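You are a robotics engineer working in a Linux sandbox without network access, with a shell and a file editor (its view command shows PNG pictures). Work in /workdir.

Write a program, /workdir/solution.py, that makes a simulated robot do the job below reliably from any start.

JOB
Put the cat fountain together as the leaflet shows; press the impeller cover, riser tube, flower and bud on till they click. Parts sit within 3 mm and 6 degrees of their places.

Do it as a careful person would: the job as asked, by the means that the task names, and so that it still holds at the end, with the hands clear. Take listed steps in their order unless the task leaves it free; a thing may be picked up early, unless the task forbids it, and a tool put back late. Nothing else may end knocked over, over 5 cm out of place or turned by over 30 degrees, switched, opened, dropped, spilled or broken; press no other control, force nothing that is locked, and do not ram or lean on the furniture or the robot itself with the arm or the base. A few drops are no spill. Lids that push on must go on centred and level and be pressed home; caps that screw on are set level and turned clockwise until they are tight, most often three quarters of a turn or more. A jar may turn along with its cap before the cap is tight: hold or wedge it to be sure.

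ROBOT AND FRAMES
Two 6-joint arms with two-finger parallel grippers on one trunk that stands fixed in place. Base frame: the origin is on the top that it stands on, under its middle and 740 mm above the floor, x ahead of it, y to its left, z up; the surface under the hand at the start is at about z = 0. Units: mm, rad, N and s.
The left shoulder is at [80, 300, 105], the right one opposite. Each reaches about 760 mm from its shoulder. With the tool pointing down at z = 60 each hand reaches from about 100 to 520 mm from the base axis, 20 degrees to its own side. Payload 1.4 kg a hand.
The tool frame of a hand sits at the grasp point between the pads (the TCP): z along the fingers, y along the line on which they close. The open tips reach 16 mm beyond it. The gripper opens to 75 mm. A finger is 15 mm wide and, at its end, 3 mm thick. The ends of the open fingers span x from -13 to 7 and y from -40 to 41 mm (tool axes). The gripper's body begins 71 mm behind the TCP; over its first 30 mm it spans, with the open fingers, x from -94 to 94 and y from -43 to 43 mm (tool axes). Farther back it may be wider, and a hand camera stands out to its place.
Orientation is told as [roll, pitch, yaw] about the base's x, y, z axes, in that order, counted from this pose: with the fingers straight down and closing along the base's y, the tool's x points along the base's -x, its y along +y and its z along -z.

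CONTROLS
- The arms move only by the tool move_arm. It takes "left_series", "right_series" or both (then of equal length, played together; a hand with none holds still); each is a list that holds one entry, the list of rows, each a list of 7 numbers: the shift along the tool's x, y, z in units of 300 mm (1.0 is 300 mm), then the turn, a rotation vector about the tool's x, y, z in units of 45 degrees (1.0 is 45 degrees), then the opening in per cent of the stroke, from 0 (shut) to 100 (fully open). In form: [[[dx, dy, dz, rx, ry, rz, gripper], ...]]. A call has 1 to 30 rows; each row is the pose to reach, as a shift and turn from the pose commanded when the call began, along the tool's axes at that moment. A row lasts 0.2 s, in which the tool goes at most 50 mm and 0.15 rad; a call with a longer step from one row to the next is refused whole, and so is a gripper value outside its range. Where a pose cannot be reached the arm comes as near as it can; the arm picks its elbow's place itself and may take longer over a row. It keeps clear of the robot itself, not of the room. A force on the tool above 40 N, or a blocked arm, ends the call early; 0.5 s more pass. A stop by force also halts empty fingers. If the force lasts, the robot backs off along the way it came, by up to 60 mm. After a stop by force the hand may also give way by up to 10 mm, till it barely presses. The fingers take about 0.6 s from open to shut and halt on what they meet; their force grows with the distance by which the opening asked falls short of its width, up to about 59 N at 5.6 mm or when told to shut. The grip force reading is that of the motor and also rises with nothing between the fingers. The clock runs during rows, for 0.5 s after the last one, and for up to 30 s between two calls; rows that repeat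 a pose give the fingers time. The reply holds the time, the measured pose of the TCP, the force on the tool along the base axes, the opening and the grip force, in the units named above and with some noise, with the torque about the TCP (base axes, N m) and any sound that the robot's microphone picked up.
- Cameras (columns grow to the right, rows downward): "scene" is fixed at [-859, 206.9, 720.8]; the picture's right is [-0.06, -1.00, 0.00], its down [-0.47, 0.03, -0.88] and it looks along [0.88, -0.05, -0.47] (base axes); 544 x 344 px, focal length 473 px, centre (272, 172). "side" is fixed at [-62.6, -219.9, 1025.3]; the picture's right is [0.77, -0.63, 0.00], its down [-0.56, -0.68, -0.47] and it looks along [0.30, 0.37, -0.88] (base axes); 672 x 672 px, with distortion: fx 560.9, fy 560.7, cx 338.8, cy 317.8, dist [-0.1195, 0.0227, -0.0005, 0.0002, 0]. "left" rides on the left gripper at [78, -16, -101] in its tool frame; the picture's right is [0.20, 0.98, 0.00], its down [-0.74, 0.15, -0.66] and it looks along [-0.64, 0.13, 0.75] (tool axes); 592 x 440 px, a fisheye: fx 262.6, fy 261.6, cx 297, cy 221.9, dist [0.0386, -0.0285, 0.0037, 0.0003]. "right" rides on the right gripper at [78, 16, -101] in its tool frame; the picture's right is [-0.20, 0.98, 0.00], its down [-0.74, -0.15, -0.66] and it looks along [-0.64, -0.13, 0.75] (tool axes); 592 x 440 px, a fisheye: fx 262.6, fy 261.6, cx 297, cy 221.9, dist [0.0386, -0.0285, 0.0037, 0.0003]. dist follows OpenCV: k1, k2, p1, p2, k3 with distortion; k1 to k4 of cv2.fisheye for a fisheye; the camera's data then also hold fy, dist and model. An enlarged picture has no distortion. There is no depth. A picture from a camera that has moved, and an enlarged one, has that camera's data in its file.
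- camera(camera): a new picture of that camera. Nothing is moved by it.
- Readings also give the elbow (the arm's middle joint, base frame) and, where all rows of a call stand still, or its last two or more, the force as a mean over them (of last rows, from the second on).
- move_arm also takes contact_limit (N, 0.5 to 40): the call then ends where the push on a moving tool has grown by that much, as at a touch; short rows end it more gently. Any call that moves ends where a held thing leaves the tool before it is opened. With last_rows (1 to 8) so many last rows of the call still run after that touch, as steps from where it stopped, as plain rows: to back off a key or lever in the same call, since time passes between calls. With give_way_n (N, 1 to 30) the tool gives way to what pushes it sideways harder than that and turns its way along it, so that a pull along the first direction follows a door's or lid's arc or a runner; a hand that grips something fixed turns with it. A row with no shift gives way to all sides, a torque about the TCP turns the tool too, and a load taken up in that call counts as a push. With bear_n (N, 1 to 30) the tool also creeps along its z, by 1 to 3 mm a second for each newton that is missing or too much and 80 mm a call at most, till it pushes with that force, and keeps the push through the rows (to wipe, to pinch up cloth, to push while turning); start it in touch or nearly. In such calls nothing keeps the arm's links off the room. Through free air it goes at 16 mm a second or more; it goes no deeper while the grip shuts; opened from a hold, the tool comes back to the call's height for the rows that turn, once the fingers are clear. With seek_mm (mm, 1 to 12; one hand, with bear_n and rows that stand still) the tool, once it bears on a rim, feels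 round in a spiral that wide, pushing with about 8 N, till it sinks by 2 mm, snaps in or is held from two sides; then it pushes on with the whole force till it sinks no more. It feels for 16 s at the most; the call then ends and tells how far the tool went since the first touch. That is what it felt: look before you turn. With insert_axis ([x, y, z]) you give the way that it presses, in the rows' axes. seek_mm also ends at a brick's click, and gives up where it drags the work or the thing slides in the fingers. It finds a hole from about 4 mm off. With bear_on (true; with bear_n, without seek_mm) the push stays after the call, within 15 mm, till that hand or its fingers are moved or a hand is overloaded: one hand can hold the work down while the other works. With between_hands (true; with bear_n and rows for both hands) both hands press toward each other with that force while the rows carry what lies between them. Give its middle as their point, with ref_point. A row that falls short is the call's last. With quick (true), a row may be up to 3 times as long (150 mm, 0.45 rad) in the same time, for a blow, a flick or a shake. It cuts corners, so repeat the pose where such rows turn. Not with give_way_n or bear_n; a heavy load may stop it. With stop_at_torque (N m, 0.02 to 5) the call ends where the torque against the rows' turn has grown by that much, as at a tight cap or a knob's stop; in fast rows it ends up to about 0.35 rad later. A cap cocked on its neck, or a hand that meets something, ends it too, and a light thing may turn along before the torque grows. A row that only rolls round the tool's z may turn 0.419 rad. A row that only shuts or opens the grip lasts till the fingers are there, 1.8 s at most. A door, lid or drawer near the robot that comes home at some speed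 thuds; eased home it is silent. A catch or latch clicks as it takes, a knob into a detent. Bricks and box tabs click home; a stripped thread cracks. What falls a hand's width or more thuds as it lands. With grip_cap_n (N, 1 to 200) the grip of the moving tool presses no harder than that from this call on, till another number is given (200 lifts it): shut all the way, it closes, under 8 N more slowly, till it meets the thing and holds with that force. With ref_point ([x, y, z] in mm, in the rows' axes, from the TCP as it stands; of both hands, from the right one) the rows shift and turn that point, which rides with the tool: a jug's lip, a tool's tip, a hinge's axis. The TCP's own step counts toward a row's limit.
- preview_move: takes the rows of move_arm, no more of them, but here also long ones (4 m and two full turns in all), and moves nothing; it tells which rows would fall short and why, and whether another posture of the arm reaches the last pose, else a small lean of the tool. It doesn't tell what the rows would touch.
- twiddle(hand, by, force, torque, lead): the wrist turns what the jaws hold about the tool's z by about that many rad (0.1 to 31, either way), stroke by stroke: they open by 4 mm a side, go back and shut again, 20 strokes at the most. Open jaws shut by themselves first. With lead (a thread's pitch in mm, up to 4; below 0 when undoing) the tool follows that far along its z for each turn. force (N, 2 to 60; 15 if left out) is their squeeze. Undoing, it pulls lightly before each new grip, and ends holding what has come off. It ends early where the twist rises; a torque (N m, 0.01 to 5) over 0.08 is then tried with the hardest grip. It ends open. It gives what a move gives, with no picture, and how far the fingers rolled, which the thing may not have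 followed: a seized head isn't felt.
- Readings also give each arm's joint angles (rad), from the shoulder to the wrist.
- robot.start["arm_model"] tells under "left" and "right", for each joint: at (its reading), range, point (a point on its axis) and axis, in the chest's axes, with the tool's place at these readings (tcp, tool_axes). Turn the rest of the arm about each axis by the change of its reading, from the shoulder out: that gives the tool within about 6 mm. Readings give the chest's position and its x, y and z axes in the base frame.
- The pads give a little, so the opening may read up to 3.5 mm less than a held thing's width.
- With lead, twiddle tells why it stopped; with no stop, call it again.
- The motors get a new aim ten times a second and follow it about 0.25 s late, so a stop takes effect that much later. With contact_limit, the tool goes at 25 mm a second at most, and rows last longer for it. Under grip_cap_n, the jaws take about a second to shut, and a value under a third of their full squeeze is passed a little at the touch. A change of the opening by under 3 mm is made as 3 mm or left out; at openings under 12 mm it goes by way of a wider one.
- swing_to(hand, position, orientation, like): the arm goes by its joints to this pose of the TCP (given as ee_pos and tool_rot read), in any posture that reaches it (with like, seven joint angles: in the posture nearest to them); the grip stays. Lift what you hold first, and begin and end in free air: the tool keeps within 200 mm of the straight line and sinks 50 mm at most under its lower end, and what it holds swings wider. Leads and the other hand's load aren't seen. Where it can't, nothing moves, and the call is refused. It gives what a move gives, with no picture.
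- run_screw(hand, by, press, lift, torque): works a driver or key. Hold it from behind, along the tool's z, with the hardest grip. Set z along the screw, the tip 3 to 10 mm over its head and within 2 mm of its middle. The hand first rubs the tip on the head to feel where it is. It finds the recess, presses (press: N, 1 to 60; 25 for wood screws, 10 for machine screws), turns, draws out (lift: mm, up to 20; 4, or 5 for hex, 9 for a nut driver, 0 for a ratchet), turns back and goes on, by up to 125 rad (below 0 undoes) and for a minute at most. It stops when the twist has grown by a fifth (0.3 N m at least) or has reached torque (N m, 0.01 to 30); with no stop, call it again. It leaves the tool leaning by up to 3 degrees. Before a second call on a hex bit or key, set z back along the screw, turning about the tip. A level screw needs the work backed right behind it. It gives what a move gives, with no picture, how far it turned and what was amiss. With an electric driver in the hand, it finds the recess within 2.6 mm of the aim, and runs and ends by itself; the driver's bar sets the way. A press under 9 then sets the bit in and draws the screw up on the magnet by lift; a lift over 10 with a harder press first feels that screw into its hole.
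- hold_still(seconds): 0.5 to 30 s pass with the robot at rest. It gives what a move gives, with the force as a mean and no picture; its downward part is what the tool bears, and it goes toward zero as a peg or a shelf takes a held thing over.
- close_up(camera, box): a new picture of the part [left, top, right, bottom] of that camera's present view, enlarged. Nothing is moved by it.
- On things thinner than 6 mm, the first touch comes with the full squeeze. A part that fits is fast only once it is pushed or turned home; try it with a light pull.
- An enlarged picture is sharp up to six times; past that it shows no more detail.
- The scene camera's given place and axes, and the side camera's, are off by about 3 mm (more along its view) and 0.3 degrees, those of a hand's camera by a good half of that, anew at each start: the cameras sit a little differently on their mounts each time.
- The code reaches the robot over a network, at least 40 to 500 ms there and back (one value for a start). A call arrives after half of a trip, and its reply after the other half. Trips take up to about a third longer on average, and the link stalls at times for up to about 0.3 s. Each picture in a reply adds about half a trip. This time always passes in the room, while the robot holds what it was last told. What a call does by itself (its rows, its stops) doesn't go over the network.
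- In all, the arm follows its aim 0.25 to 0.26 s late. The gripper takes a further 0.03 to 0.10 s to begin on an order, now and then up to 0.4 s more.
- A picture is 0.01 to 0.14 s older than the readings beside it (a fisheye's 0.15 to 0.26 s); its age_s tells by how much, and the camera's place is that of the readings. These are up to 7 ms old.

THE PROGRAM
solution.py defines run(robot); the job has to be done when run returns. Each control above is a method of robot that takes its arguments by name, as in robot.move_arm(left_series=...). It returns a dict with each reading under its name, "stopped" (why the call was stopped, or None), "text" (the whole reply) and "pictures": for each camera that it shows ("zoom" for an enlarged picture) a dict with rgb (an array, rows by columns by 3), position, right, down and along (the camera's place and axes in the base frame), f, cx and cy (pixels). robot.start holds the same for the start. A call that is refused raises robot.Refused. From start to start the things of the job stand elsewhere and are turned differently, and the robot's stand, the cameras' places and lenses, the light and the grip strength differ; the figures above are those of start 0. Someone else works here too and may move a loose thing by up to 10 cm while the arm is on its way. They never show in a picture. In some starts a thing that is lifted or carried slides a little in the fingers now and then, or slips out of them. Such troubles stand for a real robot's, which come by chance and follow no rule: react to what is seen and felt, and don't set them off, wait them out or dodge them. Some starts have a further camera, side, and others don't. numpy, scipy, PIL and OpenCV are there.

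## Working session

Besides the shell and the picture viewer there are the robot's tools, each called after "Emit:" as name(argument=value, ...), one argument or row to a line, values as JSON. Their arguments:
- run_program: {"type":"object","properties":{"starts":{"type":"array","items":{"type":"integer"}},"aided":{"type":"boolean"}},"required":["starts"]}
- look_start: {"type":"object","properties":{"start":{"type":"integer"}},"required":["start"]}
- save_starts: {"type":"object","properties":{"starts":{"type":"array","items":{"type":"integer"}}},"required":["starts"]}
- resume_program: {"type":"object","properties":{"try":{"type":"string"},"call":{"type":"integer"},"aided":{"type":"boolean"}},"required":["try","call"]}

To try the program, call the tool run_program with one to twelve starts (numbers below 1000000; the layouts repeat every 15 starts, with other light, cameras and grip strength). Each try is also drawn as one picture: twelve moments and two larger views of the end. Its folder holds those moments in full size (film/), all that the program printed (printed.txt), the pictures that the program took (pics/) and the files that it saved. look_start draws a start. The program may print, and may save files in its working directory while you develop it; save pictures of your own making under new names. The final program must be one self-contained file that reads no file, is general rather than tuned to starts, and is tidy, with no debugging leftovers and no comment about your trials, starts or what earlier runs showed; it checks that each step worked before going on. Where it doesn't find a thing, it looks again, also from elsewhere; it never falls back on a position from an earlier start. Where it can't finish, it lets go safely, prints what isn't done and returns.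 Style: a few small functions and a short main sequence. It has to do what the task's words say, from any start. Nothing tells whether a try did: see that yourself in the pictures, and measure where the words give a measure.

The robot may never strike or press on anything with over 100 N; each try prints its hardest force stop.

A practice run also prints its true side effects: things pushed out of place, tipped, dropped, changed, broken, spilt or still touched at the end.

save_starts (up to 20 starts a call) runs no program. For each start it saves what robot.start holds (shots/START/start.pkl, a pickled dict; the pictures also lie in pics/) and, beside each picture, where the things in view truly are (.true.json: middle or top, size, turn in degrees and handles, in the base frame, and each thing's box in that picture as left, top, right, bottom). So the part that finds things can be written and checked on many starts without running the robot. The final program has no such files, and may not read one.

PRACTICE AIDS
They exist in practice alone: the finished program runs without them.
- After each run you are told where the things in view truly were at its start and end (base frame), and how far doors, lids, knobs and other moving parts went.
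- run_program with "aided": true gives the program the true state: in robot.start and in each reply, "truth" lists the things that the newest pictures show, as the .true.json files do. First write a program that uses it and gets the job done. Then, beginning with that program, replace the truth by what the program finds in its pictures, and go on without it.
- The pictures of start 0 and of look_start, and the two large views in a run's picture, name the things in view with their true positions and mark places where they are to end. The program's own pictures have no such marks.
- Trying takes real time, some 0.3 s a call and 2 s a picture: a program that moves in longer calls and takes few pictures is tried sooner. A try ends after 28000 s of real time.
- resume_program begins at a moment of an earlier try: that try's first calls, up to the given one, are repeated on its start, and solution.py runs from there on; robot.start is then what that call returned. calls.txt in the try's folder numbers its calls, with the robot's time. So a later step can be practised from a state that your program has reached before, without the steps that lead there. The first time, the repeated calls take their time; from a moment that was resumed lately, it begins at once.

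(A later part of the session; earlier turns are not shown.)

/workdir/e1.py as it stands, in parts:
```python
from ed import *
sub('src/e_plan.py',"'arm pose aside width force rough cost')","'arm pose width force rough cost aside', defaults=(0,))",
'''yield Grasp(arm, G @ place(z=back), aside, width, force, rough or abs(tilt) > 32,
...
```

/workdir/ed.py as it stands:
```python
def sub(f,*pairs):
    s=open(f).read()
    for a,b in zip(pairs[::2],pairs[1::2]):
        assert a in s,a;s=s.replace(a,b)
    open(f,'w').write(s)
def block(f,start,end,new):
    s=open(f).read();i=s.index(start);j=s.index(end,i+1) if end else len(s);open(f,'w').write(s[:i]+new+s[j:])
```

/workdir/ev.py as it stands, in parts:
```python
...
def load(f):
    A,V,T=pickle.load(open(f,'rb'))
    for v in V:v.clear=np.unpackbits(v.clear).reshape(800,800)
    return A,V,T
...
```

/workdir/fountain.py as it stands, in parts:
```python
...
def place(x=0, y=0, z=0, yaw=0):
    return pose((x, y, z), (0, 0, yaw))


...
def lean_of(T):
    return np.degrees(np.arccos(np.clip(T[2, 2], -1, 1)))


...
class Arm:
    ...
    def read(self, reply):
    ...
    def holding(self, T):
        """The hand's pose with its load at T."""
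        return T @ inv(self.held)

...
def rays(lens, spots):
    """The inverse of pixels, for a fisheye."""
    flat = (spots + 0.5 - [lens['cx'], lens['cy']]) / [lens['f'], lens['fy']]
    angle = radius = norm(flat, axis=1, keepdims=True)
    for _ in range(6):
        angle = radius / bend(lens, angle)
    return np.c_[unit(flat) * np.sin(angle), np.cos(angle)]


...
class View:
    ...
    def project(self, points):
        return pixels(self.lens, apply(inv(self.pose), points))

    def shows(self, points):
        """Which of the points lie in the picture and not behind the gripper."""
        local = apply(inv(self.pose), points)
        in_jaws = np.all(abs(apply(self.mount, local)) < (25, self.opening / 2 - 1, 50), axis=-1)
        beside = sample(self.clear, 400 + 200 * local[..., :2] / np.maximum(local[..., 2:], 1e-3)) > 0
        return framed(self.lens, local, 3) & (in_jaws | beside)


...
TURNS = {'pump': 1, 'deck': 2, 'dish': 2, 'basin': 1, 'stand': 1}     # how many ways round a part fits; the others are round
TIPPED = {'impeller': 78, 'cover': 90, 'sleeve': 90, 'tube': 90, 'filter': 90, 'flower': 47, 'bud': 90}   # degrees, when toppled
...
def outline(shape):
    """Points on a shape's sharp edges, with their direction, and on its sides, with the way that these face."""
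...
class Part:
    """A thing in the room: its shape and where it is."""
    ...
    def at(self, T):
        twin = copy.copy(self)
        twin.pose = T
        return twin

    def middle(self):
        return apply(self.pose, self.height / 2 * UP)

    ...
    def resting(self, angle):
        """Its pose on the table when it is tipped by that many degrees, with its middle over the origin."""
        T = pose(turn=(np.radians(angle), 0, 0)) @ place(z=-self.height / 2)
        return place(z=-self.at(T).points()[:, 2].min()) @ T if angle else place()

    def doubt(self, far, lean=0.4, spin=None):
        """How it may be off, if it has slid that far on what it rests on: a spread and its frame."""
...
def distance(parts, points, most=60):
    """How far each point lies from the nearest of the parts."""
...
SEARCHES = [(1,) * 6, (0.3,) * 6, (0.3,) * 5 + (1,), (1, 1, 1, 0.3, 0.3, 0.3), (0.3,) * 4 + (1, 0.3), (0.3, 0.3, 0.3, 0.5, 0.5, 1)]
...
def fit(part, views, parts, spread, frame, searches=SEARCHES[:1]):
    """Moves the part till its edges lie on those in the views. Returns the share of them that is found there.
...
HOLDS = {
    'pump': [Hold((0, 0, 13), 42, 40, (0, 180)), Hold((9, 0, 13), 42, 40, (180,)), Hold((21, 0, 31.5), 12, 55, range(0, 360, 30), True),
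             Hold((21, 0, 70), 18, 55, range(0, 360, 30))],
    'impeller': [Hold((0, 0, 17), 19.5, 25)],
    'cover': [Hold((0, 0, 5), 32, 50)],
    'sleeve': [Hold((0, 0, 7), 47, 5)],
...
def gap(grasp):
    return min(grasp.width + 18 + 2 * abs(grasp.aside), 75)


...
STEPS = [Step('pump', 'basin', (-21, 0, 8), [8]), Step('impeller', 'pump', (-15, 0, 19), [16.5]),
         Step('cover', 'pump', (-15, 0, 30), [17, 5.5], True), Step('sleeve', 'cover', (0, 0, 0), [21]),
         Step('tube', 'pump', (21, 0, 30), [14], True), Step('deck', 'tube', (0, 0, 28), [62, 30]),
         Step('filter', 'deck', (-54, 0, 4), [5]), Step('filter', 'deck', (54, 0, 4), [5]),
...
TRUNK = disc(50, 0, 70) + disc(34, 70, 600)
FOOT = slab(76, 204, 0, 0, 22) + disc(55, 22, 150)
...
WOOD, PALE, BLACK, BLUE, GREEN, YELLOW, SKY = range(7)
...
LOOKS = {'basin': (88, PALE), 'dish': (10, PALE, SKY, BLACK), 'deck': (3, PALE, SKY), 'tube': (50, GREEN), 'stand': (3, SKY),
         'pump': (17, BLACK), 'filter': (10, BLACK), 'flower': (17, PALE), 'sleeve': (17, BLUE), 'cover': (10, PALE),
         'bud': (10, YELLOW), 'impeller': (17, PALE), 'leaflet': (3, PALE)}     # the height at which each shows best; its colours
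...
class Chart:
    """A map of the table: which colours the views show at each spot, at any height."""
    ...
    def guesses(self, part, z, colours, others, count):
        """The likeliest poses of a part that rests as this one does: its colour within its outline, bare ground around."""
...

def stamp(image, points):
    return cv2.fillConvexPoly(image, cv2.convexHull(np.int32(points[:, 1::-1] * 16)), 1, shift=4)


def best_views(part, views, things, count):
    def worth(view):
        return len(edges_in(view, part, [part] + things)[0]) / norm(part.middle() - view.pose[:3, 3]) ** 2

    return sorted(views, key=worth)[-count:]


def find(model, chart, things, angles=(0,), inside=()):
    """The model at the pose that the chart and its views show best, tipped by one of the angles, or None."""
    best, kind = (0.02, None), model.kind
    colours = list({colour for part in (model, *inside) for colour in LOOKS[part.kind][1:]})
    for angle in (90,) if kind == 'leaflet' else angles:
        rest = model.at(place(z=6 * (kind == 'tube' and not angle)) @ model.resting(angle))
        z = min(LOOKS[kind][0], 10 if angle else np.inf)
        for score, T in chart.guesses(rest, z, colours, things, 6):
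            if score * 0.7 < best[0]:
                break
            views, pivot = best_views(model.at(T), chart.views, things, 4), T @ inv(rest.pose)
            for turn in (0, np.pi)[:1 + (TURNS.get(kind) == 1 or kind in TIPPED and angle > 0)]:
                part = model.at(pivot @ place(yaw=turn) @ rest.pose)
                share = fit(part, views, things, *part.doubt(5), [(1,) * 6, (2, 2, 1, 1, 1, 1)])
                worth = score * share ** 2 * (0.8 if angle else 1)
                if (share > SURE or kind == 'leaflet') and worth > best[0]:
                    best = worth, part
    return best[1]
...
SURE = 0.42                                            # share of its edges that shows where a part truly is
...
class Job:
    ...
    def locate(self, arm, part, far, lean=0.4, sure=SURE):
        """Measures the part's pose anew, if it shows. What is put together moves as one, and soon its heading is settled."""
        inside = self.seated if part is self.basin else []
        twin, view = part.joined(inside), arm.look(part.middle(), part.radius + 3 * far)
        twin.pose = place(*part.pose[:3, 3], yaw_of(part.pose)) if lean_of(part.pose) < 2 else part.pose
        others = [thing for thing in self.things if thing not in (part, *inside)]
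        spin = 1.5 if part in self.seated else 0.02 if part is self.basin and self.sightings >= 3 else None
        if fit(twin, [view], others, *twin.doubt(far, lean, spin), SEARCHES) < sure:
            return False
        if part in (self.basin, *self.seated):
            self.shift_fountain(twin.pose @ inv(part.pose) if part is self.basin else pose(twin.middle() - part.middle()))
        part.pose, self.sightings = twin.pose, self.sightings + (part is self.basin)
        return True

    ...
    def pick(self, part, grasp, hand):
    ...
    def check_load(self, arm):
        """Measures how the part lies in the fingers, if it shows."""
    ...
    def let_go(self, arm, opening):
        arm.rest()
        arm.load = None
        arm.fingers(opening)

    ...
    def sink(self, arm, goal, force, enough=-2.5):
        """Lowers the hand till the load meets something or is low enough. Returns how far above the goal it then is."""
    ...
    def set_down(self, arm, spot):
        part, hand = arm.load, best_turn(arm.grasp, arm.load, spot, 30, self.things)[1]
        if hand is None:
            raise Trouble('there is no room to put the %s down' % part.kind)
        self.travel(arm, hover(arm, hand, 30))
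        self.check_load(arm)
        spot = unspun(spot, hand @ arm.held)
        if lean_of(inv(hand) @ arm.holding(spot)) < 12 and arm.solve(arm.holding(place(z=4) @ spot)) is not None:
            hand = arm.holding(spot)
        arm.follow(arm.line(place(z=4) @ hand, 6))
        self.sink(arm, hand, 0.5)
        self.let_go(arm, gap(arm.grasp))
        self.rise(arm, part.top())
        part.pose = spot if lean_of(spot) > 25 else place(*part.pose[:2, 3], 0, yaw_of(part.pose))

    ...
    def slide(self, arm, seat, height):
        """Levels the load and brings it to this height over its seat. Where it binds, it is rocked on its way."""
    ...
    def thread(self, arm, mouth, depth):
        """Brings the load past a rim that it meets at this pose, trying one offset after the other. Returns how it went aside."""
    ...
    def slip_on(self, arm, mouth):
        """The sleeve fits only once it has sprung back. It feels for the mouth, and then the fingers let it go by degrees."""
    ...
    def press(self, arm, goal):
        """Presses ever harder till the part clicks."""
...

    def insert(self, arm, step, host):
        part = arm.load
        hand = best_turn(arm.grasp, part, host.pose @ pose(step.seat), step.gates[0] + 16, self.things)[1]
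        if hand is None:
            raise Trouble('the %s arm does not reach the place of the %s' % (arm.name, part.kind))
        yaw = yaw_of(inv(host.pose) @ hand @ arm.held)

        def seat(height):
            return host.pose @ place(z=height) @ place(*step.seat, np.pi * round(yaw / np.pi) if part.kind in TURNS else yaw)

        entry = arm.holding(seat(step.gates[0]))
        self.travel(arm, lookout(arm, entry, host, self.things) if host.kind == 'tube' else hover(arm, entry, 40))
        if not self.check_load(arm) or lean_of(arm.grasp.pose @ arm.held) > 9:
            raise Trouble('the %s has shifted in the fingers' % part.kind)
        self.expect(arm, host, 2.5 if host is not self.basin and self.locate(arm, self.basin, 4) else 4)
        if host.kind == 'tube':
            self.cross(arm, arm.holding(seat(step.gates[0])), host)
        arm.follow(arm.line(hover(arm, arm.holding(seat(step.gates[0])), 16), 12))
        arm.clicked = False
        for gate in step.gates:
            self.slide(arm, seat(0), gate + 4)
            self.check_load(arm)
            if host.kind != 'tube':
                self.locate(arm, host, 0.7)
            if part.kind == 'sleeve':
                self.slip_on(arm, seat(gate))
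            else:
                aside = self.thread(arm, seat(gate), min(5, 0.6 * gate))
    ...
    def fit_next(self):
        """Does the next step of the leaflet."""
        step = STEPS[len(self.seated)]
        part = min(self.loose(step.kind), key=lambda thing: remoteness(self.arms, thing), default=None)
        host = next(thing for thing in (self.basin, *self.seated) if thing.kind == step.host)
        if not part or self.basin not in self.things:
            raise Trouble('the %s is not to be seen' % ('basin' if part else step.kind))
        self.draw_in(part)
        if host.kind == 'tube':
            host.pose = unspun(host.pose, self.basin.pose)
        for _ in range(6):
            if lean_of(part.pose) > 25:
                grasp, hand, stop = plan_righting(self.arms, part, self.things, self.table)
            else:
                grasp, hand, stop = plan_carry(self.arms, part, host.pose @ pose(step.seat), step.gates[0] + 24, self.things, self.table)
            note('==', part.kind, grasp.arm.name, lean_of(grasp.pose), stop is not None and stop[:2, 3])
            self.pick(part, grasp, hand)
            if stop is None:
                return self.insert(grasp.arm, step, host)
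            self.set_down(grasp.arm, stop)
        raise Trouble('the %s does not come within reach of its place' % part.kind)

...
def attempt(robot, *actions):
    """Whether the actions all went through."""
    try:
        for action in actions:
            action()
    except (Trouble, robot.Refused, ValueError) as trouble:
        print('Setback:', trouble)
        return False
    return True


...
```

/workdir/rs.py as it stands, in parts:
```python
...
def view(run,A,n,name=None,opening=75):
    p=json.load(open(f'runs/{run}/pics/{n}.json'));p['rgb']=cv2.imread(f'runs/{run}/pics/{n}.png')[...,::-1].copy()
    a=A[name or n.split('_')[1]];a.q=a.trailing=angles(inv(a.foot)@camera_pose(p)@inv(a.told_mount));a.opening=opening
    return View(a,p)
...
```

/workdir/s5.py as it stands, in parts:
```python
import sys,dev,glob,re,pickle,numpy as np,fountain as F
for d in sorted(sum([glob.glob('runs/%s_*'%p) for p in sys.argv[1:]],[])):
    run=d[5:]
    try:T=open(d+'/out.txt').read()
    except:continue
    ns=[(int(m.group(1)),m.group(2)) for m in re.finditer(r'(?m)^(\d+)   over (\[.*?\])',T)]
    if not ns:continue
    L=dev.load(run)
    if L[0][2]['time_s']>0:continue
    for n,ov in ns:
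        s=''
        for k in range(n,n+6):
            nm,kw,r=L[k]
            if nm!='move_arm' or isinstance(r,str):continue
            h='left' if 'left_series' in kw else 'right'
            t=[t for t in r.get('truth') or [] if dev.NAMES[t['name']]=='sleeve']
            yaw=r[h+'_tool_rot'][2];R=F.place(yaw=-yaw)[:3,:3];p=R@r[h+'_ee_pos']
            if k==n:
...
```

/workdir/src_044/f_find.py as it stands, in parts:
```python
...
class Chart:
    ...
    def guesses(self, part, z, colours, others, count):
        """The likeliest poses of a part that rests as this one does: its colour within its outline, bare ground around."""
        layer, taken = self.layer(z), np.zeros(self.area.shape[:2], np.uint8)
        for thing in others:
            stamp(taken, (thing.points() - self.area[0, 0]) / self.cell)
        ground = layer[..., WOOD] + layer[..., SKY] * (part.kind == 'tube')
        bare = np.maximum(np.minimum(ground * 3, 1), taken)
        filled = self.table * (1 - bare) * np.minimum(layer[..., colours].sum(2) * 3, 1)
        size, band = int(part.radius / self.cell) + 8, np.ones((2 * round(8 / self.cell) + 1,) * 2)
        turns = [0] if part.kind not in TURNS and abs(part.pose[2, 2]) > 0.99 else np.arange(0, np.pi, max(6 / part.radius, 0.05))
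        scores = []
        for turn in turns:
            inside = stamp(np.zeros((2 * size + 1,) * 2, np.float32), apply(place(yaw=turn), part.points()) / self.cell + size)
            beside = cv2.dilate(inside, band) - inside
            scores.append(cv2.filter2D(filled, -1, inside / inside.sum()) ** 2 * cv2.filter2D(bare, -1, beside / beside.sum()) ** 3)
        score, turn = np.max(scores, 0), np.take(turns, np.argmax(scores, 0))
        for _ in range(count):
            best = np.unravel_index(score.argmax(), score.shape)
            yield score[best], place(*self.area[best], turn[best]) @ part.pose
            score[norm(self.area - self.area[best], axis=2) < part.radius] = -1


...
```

```bash
cd /workdir; for d in runs/047*; do echo -n "${d#*start}: "; grep -E "EXP|tilted|slide 0\.0|Setback|END|== pump" $d/out.txt | sed 's/Setback:/!!/; s/ the / /g; s/  */ /g; s/left.*//' | sed -n '/EXP/,$p' | tr '\n' ';'; echo; done; grep -h " touch" runs/047*/out.txt | tr '\n' ';'; OMP_NUM_THREADS=1 python s5.py 047 | cut -c1-60
```

```text
100: 452 EXP u;!! deck slipped out of fingers;556 EXP t;557 tilted [-3.1 -3.3 42.6] 3.64;558 EXP s;!! provoked;!! deck did not sit in its place;!! deck slipped out of fingers;END 5;
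101: 156 EXP c;337 EXP t;338 tilted [ 0.6 -0.2 34.3] 3.49;339 EXP w;!! provoked;!! fingers did not get hold of deck;!! deck is not where it was;!! deck is not where it was;END 5;
103: 481 EXP t;482 tilted [-0.1 0.1 34.3] 3.19;483 EXP s;!! provoked;END 6;
105: 329 EXP u;389 EXP t;390 tilted [-0.3 1.8 36.1] 4.02;391 EXP w;!! provoked;!! tube is not where it was;478 == pump ;END 6;
107: 496 EXP t;497 tilted [-0.2 0.8 32.6] 3.1;498 EXP w;!! provoked;!! deck did not sit in its place;END 6;
108: 461 EXP t;462 tilted [-0.2 -0. 35.6] 2.91;463 EXP s;!! provoked;END 6;
109: 351 EXP t;352 tilted [-1.5 -1.1 33.2] 2.81;353 EXP w;!! provoked;END 6;
111: 459 EXP t;460 tilted [-1.3 2.5 33.1] 3.47;461 EXP s;!! provoked;END 6;
117: 391 EXP t;392 tilted [ 0.4 0.4 32. ] 3.16;393 EXP w;!! provoked;END 6;
122: 179 EXP c;341 EXP t;342 tilted [ 1.2 -1. 33.3] 3.0;343 EXP s;!! provoked;!! deck did not sit in its place;!! deck did not sit in its place;!! deck did not sit in its place;END 5;
125: 397 EXP t;398 tilted [-0.4 0.3 34.1] 2.91;399 EXP s;!! provoked;END 6;
130: 520 EXP t;521 tilted [ 6.2 -2.5 50.2] 6.87;524 slide 0.03 50.08 [-0.7 0. 42.2] 1.38;526 slide 0.04 42.16 [-1.5 0.2 36.6] 0.53;526 EXP w;!! provoked;!! deck is not where it was;!! tube is not where it was;!! deck is not where it was;END 5;
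400   touch [-1.7  0.  -2.5] 0.15;203   touch [ 0.1  0.7 -0.3] 0.2;252   touch [-0.1 -0.4 -0.8] 0.33;269   touch [-0.7  0.5 -0.4] 0.07;293   touch [-0.8  0.1 -1.5] 0.27;309   touch [ 0.  -0.9 -0.7] 0.23;261   touch [-1.5  0.5 -1.5] 0.54;321   touch [-0.1  0.6 -1.5] 0.19;217   touch [-0.5  0.9 -0.9] 0.27;214   touch [-0.2 -0.9 -1.3] 0.31;268   touch [-0.1  0.2 -2.5] 0.4;441   touch [-0.5  0.2 -1.4] 0.27;047100  off[ 1 -1] |37 72/1 |37 72/1 |46 50/0 d[0.1 0.1 0. ]
047101  off[0 1] |36 79/1 |36 79/1 |46 58/0 d[ 0.4 -0.4 0. ]
047103  off[0 0] |34 72/1 |34 72/1 |46 50/0 d[0. 0. 0.1] |46
047105  off[0 1] |36 72/1 |36 72/1 |46 50/0 d[-0.5 -0.2 0. ]
047107  off[0 0] |37 72/1 |37 72/1 |46 50/0 d[ 0.6 -0.4 0. ]
047108  off[0 1] |34 72/1 |34 72/1 |46 50/0 d[-0.1 0.1 0. ] 
047109  off[1 0] |37 73/0 |37 73/0 |46 50/0 d[ 0.6 -0.1 0.1]
047111  off[0 0] |37 71/0 |37 71/0 |46 50/0 d[-0.1 -0.1 -0.1
047117  off[0 0] |34 71/0 |34 71/0 |46 50/0 d[ 0.1 -0.1 0. ]
047122  off[1 0] |37 79/0 |37 79/0 |46 58/0 d[ 0.5 -0.4 0. ]
047125  off[0 0] |38 72/1 |38 72/1 |46 50/0 d[ 0.1 0.8 -0.1]
047130  off[ 1 -1] |37 72/1 |37 72/1 |46 50/0 d[-0.3 0.2 0.2
```

```bash
cd /workdir && grep -B14 -A1 "did not sit" runs/047_start107/out.txt | cut -c1-140; echo; for s in 100 101 122 105; do sed -n '/EXP [cu]/,$p' runs/047_start$s/out.txt | grep -E "fit (basin|tube|cover|pump)" | head -3 | cut -c1-140; done; ls cache/*.ev | wc -l
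```

```text
581 held [-0.4 -0.1 -0.2  0.4 -3.   1.9]
586   dip [0. 0.] 0 [ 0.6  0.5 -2.5] 0.29 [-4.3  1.   0.2]
587   dip [0. 0.] 5 [ 0.3  1.1 -3.7] 0.66 [-4.1  2.5  0.1]
588   sink [-0.7  1.3 -3.9] [4.5 1.1 5.2] 
589   sink [-0.9  0.5 -4.5] [0.3 0.4 7. ] 
590   dip [0. 0.] 9 [-0.3  1.9 -6. ] 0.32 [-4.9  0.   0.9]
591   fit deck 0.8 moved [ 1.4 -0.4  0.2 -0.9 -4.9  3. ] err [-0.6  0.5  0.1] true [307.0, 280.0, 100.0] 4
591   fit deck 0.8 moved [ 1.4 -0.4  0.2 -0.8 -4.9  3. ] err [-0.6  0.5  0.1] true [307.0, 280.0, 100.0] 4
591 held [-0.7 -0.3  0.   0.7 -4.9  2.9]
592   sink [-1.2  1.4 24.9] [-7.4  2.3  1.4] 
595   fit deck 0.41 moved [ 1.2 -1.   5.6 -1.6  0.6  0.8] err [  1.5  -2.  -15.5] true [306.0, 280.0, 97.0] 6
597   fit deck 0.44 moved [ 0.7 -1.2  5.2 -1.2  1.5  0.1] err [  1.2  -2.2 -15.9] true [306.0, 280.0, 97.0] 6
597 off [ 0.  0.  0. -0. -0. -0.]
601 gripped 29.2
Setback: the deck did not sit in its place
630   fit deck 0.81 moved [ 0.6 -0.  -3.5 -0.9 -6.   1.9] err [-0.1 -0.3 -0.4] true [361.0, 493.0, 37.0] 14

534   fit basin 0.71 moved [ 4.1 -1.   6.1  0.1  0.5 -0. ] err [ 2.5  4.8 25.9] true [393.0, 152.0, 48.0] 0
535   fit tube 0.88 moved [ 0.4 -0.2  0.1 -0.1  0.3 -0. ] err [-1.2 -1.  -0. ] true [397.0, 158.0, 93.0] 0
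661   fit basin 0.57 moved [-0.5  0.2 -1.2 -0.1 -0.7  0. ] err [-0.2  4.2 24.8] true [394.0, 152.0, 48.0] 0
193   fit basin 0.53 moved [ 0.2 -1.2 -0.9  0.1  0.3  0. ] err [ 0.6 -0.4 -0.4] true [272.0, 82.0, 48.0] 0
194   fit cover 0.53 moved [ 3.9  5.3  7.2  0.2  0.1 -0. ] err [ 1.6  0.3 -1.6] true [312.0, 85.0, 57.0] 0
198   fit cover 0.7 moved [-1.  -0.7  1.4 -0.  -0.   0.2] err [ 0.4 -0.2 -0.2] true [312.0, 85.0, 57.0] 0
203   fit basin 0.58 moved [-0.3 -1.1 -1.2  0.1  0.1  0. ] err [ 1.   0.1 -0.7] true [306.0, 280.0, 48.0] 0
204   fit cover 0.59 moved [-2.5  5.7  8.  -0.1  0.2  0.3] err [ 2.2  0.7 -1.2] true [346.0, 277.0, 57.0] 0
208   fit cover 0.75 moved [ 0.3 -0.5  0.7  0.  -0.   0.5] err [ 1.6  0.5 -0.5] true [346.0, 277.0, 57.0] 0
353   fit basin 0.53 moved [ 0.3 -1.5 -1.   0.4  0.  -0. ] err [ 0.   2.5 18.5] true [325.0, 162.0, 48.0] 0
354   fit tube 0.64 moved [-5.9 -0.7  2.3 -0.4 -0.5 -0. ] err [-0.7 -4.9 -4.2] true [325.0, 163.0, 92.0] 7
442   fit basin 0.59 moved [ 6.5  0.3 -1.6 -0.4 -0.4 -0. ] err [-1.3  2.3 19.3] true [325.0, 162.0, 48.0] 0
63
```

```bash
cd /workdir && cat > s11.py <<'E'
import glob,re,numpy as np,collections
np.set_printoptions(precision=1,suppress=True)
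D=collections.defaultdict(list)
for f in sorted(glob.glob('runs/04[123]*/out.txt')):
    for m in re.finditer(r'fit basin (\S+) .*\n\d+   fit (\w+) (\S+) moved \[(.*?)\]',open(f).read()):
        if float(m.group(1))>.42 and float(m.group(3))>.42 and m.group(2)!='basin':D[m.group(2)].append([*map(float,m.group(4).split()),float(m.group(3))*10])
for k,v in D.items():v=np.array(v);print(k,len(v),v.mean(0),v.std(0),v.min(0),v.max(0))
E
python s11.py
```

```text
pump 134 [-0.  -0.   0.5  0.   0.1  0.   7.4] [0.5 0.5 0.6 0.1 0.2 0.2 0.5] [-1.2 -1.2 -1.1 -0.4 -0.3 -0.6  6.2] [1.1 1.2 2.1 0.4 0.6 0.6 8.6]
cover 33 [-0.  -0.2  1.5  0.1 -0.1  0.   7.2] [0.7 0.6 0.5 0.1 0.1 0.1 0.4] [-1.1 -1.3  0.3 -0.3 -0.4 -0.3  5.9] [1.3 0.9 2.2 0.3 0.2 0.3 7.7]
tube 92 [ 0.2 -0.  -0.3  0.   0.   0.   8.8] [0.6 0.6 0.6 0.1 0.1 0.  0.4] [-1.5 -1.8 -1.6 -0.2 -0.3 -0.   7.5] [2.3 1.3 1.5 0.4 0.6 0.1 9.3]
deck 61 [-0.3 -0.   0.7 -0.  -0.   0.   7.7] [0.6 0.3 0.5 0.2 0.3 0.3 0.4] [-1.7 -1.4 -0.6 -0.4 -0.6 -1.1  6.6] [1.3 0.8 1.5 0.4 0.5 1.2 8.5]
flower 26 [-0.  -0.1 -0.2 -0.  -0.  -0.   7.4] [0.3 0.4 0.5 0.2 0.1 0.2 0.3] [-1.1 -1.3 -1.  -0.3 -0.2 -0.3  6.7] [0.6 0.4 1.1 0.4 0.2 0.3 7.8]
```

```bash
cd /workdir && cat > /tmp/e.py <<'E'
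from ed import *
g='src/g_act.py'
sub(g,"""        if fit(twin, [view], others, *twin.doubt(far, lean, spin), SEARCHES) < sure:
            return False
""","""        share = fit(twin, [view], others, *twin.doubt(far, lean, spin), SEARCHES)
        if share < sure or part in self.seated and norm(twin.middle() - part.middle()) > far + 1.5:
            return False
""")
block(g,"        arm.clicked = False\n","        self.let_go(arm, gap(arm.grasp))\n        released","""        try:
            self.work_in(arm, step, host, seat)
        except Trouble:
            if arm.load:
                self.slide(arm, seat(0), step.gates[0] + 8)
            raise
""")
sub(g,"    def insert(self",'''    def work_in(self, arm, step, host, seat):
        """Brings the load past each of its gates and home. seat gives its pose for a height."""
        arm.clicked = False
        for gate in step.gates:
            self.slide(arm, seat(0), gate + 4)
            self.check_load(arm)
            if host.kind != 'tube':
                self.locate(arm, host, 0.7)
            if step.kind == 'sleeve':
                return self.slip_on(arm, seat(gate))
            aside = self.thread(arm, seat(gate), min(5, 0.6 * gate))
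        self.sink(arm, arm.holding(aside @ seat(0)), 2)
        if step.clicks:
            self.press(arm, arm.holding(aside @ seat(0)))

    def insert(self''')
sub('src/e_plan.py',"[62, 30]","[62, 30, 8]","(0, 0, 0), [21])","(0, 0, 0), [20.8])")
E
PYTHONPATH=. python /tmp/e.py; cat > ev2.py <<'E'
import glob,pickle,numpy as np,collections
from fountain import *
np.set_printoptions(precision=2,suppress=True,linewidth=170)
R=[dict(r,run=f[6:-3]) for f in sorted(glob.glob('cache/*.ev')) for r in pickle.load(open(f,'rb'))[0]]
for r in R:
    s=r['sil'];r['ins']=s[:,list(LOOKS[r['kind']][1:])].sum(1).mean() if len(s) else -1;r['nw']=1-s[:,0].mean() if len(s) else -1;r['ring']=s[:,7].mean() if len(s) else -1
    r['true']=0<=r['err']<22
if __name__=='__main__':
  for k in list(LOOKS)[5:12]:
    for name,sel in ('true ',lambda r:r['true'] and not r['angle']),('ghost',lambda r:not r['true'] and r['err']>0 and r['share']>.42 and r['score']*r['share']**2>.02):
        X=np.array([[r[c] for c in('score','share','ins','nw','ring')] for r in R if r['kind']==k and sel(r)])
        if len(X):print(k,name,len(X),*[np.percentile(X[:,j],(0,5,50) if name[0]=='t' else (50,90,100)) for j in range(5)])
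E
python ev2.py; ls cache/*.ev | wc -l
```

```text
pump true  63 [0.37 0.43 0.6 ] [0.48 0.53 0.61] [0.67 0.68 0.75] [0.71 0.74 0.8 ] [0.84 0.84 0.98]
pump ghost 12 [0.15 0.23 0.3 ] [0.44 0.48 0.49] [0.21 0.5  0.64] [0.47 0.78 0.9 ] [0.93 0.99 0.99]
filter true  126 [0.09 0.19 0.46] [0.62 0.65 0.73] [0.06 0.15 0.41] [0.75 0.83 0.89] [0.87 0.93 0.99]
filter ghost 30 [0.21 0.41 0.47] [0.52 0.82 0.87] [0.53 0.9  0.98] [0.77 0.99 1.  ] [0.41 0.53 0.55]
flower true  63 [0.59 0.65 0.71] [0.57 0.63 0.69] [0.76 0.81 0.87] [0.83 0.85 0.9 ] [0.89 0.97 1.  ]
flower ghost 102 [0.14 0.21 0.25] [0.46 0.5  0.53] [0.88 0.95 0.98] [0.88 0.96 0.98] [0.51 0.93 1.  ]
sleeve true  310 [0.03 0.04 0.06] [0.62 0.69 0.8 ] [0.58 0.64 0.71] [0.82 0.89 0.97] [0.84 0.95 0.99]
cover true  64 [0.1  0.38 0.59] [0.5  0.52 0.64] [0.5  0.56 0.68] [0.8  0.82 0.88] [0.82 0.84 0.99]
cover ghost 138 [0.17 0.25 0.51] [0.57 0.75 0.86] [0.79 0.96 1.  ] [0.86 0.97 1.  ] [0.46 0.76 0.81]
bud true  240 [0.03 0.03 0.05] [0.55 0.61 0.71] [0.74 0.81 0.9 ] [0.75 0.83 0.9 ] [0.89 0.96 1.  ]
impeller true  63 [0.22 0.26 0.38] [0.59 0.63 0.71] [0.54 0.56 0.67] [0.58 0.61 0.69] [0.85 0.87 1.  ]
impeller ghost 160 [0.18 0.27 0.37] [0.51 0.74 0.87] [0.82 0.97 1.  ] [0.85 0.99 1.  ] [0.4  0.63 0.93]
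63
```

```bash
cd /workdir && cat > ev3.py <<'E'
from ev2 import *
for name,W in ('old',lambda r:r['score']*r['share']**2),('new',lambda r:r['score']*r['share']**2*max(r['ring'],0)**3),('n2',lambda r:r['score']**.5*r['share']**4*max(r['ring'],0)**3*r['nw']):
  print(name)
  for k in list(LOOKS)[5:12]:
    T,G=[],[]
    for run in {r['run'] for r in R}:
        X=[r for r in R if r['run']==run and r['kind']==k and r['share']>.42]
        t=sorted(W(r) for r in X if r['true'] and not r['angle'])
        if t:T.append(t[-2 if k=='filter' else -1]);G.append(max([W(r)*(.8 if r['angle'] else 1) for r in X if not r['true']],default=1e-4)+1e-4)
    T,G=np.array(T),np.array(G);print(' ',k,'true',np.sort(T)[:3]*100,'ghost',np.sort(G)[-3:]*100,'ratio',np.sort(T/G)[:4])
for r in sorted((r for r in R if not r['true']),key=W)[-8:]:print(r['run'],r['kind'],r['angle'],r['near'][1],round(r['near'][0]),r['pose'][:2,3].round(),np.array([r[c] for c in('score','share','ins','nw','ring')]),len(r['sil']))
E
python ev3.py
```

```text
old
  pump true [13.78 14.45 14.49] ghost [3.32 4.57 7.14] ratio [3.52 3.92 4.59 5.67]
  filter true [4.12 5.57 6.61] ghost [15.54 16.56 17.23] ratio [0.28 0.53 0.64 0.67]
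  flower true [23.26 23.8  24.11] ghost [4.2  4.84 4.88] ratio [6.17 7.02 7.19 7.29]
  sleeve true [12.54 13.01 14.28] ghost [0.61 0.81 0.89] ratio [18.62 20.65 27.18 27.37]
  cover true [ 8.51  9.71 10.61] ghost [10.43 10.61 12.79] ratio [0.87 1.26 1.53 1.54]
  bud true [14.88 17.69 18.31] ghost [0.02 0.02 0.02] ratio [ 744.05  884.71  915.29 1017.27]
  impeller true [10.28 10.5  10.68] ghost [16.19 16.47 18.01] ratio [1.3  1.34 1.4  1.42]
new
  pump true [ 9.11  9.96 10.42] ghost [2.6  2.7  3.27] ratio [ 6.66  7.91 10.4  12.46]
  filter true [3.98 4.68 5.03] ghost [0.68 0.69 1.11] ratio [ 8.25 13.67 14.21 18.9 ]
  flower true [21.14 22.38 23.8 ] ghost [3.03 3.56 3.86] ratio [ 8.17  9.07 11.78 11.89]
  sleeve true [12.13 12.54 13.88] ghost [0.13 0.31 0.34] ratio [ 46.73  52.7  130.23 133.13]
  cover true [6.65 7.93 9.17] ghost [3.84 5.14 5.31] ratio [3.64 3.65 4.47 4.53]
  bud true [11.08 12.42 17.48] ghost [0.02 0.02 0.02] ratio [553.87 621.04 874.03 884.21]
  impeller true [ 7.31  9.88 10.18] ghost [2.44 3.5  4.61] ratio [5.25 5.43 5.85 6.85]
n2
  pump true [2.16 2.71 3.11] ghost [0.6  0.61 0.87] ratio [ 9.74 12.42 16.92 25.  ]
  filter true [4.03 4.29 5.21] ghost [0.58 0.68 0.84] ratio [18.09 18.5  20.85 22.75]
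  flower true [7.37 9.47 9.59] ghost [0.82 0.95 0.96] ratio [15.11 16.39 18.04 20.84]
  sleeve true [11.77 12.61 13.51] ghost [0.09 0.11 0.13] ratio [142.36 171.86 226.76 248.  ]
  cover true [2.53 2.77 3.19] ghost [5.69 6.23 8.94] ratio [1.01 1.17 1.44 1.85]
  bud true [3.63 5.71 7.08] ghost [0.02 0.02 0.02] ratio [181.69 285.75 353.77 429.63]
  impeller true [3.53 3.7  4.47] ghost [2.63 3.38 4.22] ratio [2.72 2.84 3.06 4.26]
041_start84 cover 0 flower 16 [744. 290.] [0.11 0.84 0.98 0.98 0.68] 4
041_start100 impeller 78 flower 23 [830. 479.] [0.37 0.78 0.92 0.92 0.63] 4
041_start90 cover 0 flower 14 [776. 464.] [0.11 0.79 0.86 0.87 0.78] 4
038_start69 cover 90 flower 17 [735. 294.] [0.18 0.75 0.95 0.95 0.76] 4
041_start90 cover 90 flower 9 [761. 460.] [0.17 0.75 0.87 0.88 0.79] 4
041_start100 cover 0 flower 15 [833. 459.] [0.2  0.73 0.9  0.92 0.79] 4
044_start120 cover 0 flower 12 [775. 464.] [0.11 0.8  0.91 0.94 0.79] 4
044_start130 cover 0 flower 13 [831. 463.] [0.15 0.83 0.92 0.94 0.8 ] 4
```

```bash
cd /workdir && cat > /tmp/e.py <<'E'
from ed import *
f='src/f_find.py'
sub(f,"""

def stamp(""",'''
    def apart(self, part, view, others):
        """From 0 to 1, how far the view shows the part standing free, with bare table round its outline."""
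        colours = self.colours[self.views.index(view)]
        bare, inside = np.float32(colours == WOOD), stamp(np.zeros(colours.shape, np.uint8), view.project(part.points())[:, ::-1])
        for points in (thing.points()[view.shows(thing.points())] for thing in others):
            bare = np.maximum(bare, 0.75 * stamp(0 * inside, view.project(points)[:, ::-1])) if len(points) else bare
        around = abs(cv2.distanceTransform(1 - inside, cv2.DIST_L2, 3) - 3) < 1.5
        return bare[around].sum() / (around.sum() + 1)


def stamp(''')
block(f,"    best, kind = (0.02",None,'''    best, kind = (0.015, None), model.kind
    own = list({colour for part in (model, *inside) for colour in LOOKS[part.kind][1:]})
    for (colours, trust), angle in itertools.product([(own, 1), (slice(PALE, None), 0.1)], (90,) if kind == 'leaflet' else angles):
        rest = model.at(place(z=6 * (kind == 'tube' and not angle)) @ model.resting(angle))
        z = min(LOOKS[kind][0], 10 if angle else np.inf)
        for score, T in chart.guesses(rest, z, colours, things, 8):
            if trust * score * 0.7 < best[0]:
                break
            views, pivot = best_views(model.at(T), chart.views, things, 4), T @ inv(rest.pose)
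            for turn in (0, np.pi)[:1 + (TURNS.get(kind) == 1 or kind in TIPPED and angle > 0)]:
                part = model.at(pivot @ place(yaw=turn) @ rest.pose)
                share = fit(part, views, things, *part.doubt(5), [(1,) * 6, (2, 2, 1, 1, 1, 1)])
                free = np.mean([chart.apart(part, view, things) for view in views]) if part.height < 50 and part.radius < 50 else 1
                worth = trust * score * share ** 2 * free ** 3 * (0.8 if angle else 1)
                if worth > best[0] and (kind == 'leaflet' or share > SURE and distance(things, part.middle()[None]) > 3):
                    best = worth, part
    return best[1]


''')
sub(f,"around = abs(","beside = abs(","bare[around].sum() / (around.sum() + 1)","bare[beside].sum() / (beside.sum() + 1)")
sub('src/g_act.py',"""        for _ in range(6):
            if lean_of(part.pose) > 25:
                grasp""","""        for _ in range(6):
            self.lost = part
            if lean_of(part.pose) > 25:
                grasp""","""            self.pick(part, grasp, hand)
            if stop is None:""","""            self.pick(part, grasp, hand)
            self.lost = None
            if stop is None:""")
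E
PYTHONPATH=. python /tmp/e.py; ./build.sh; cat > ev4.py <<'E'
import sys,time,ev
from fountain import *
for f in sys.argv[1:]:
    A,V,T=ev.load(f);t=time.time();C=Chart(V);things=[Part('trunk',place(),TRUNK)]+[Part('foot',a.foot,FOOT) for a in A];bad=[]
    def chk(k,p,tag=''):
        e=min([norm((p.middle()-t['centre'])[:2]) for n,t in T if n==k],default=0) if p else -1
        if e<0 or e>22 and k!='leaflet' or k!='leaflet' and lean_of(p.pose)>9:bad.append((tag+k,round(e),p and round(lean_of(p.pose))))
    for k in LOOKS:
        for _ in range(1+(k=='filter')):
            p=find(Part(k,place()),C,things);things+=[p]*bool(p);chk(k,p)
    for p in [p for p in things if p.kind in HOLDS or p.kind=='stand']:chk(p.kind,find(Part(p.kind,place()),C,[x for x in things if x is not p],sorted({0,TIPPED.get(p.kind,0)})),'re-')
    print(f[6:-4],round(time.time()-t),bad,flush=True)
E
(ls cache/*.pkl | OMP_NUM_THREADS=1 xargs -P2 -n4 python ev4.py > ev4.log 2>&1 &) ; sleep 560; grep -v '\[\]' ev4.log; wc -l ev4.log
```

```text
034_start72 115 [('re-tube', -1, None)]
034_start68 130 [('re-tube', -1, None)]
034_start69 133 [('re-tube', -1, None)]
034_start73 156 [('re-tube', -1, None)]
034_start70 69 [('re-tube', -1, None)]
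034_start74 74 [('re-tube', -1, None)]
034_start71 65 [('re-tube', -1, None)]
034_start75 59 [('re-tube', -1, None)]
034_start76 59 [('re-tube', -1, None)]
038_start68 61 [('re-tube', -1, None)]
034_start78 72 [('re-tube', -1, None)]
038_start69 64 [('re-tube', -1, None)]
12 ev4.log
```

```bash
cd /workdir && pkill xargs; pkill -f ev4.py; cat > /tmp/e.py <<'E'
from ed import *
sub('src/f_find.py',"""        for thing in others:
            stamp(taken, (thing.points() - self.area[0, 0]) / self.cell)
""","""        for thing in others:
            if (part.kind, thing.kind) != ('tube', 'stand'):
                stamp(taken, (thing.points() - self.area[0, 0]) / self.cell)
""")
E
PYTHONPATH=. python /tmp/e.py; ./build.sh
(ls cache/*.pkl | sort -r | OMP_NUM_THREADS=1 nice xargs -P1 -n4 python ev4.py > ev4.log 2>&1 &) ; echo "{130:'tw',122:'c',101:'c',105:'u',100:'u',107:'tw'}" > exp.txt; echo "11 3" > upto.txt
```

```text
(no output)
```

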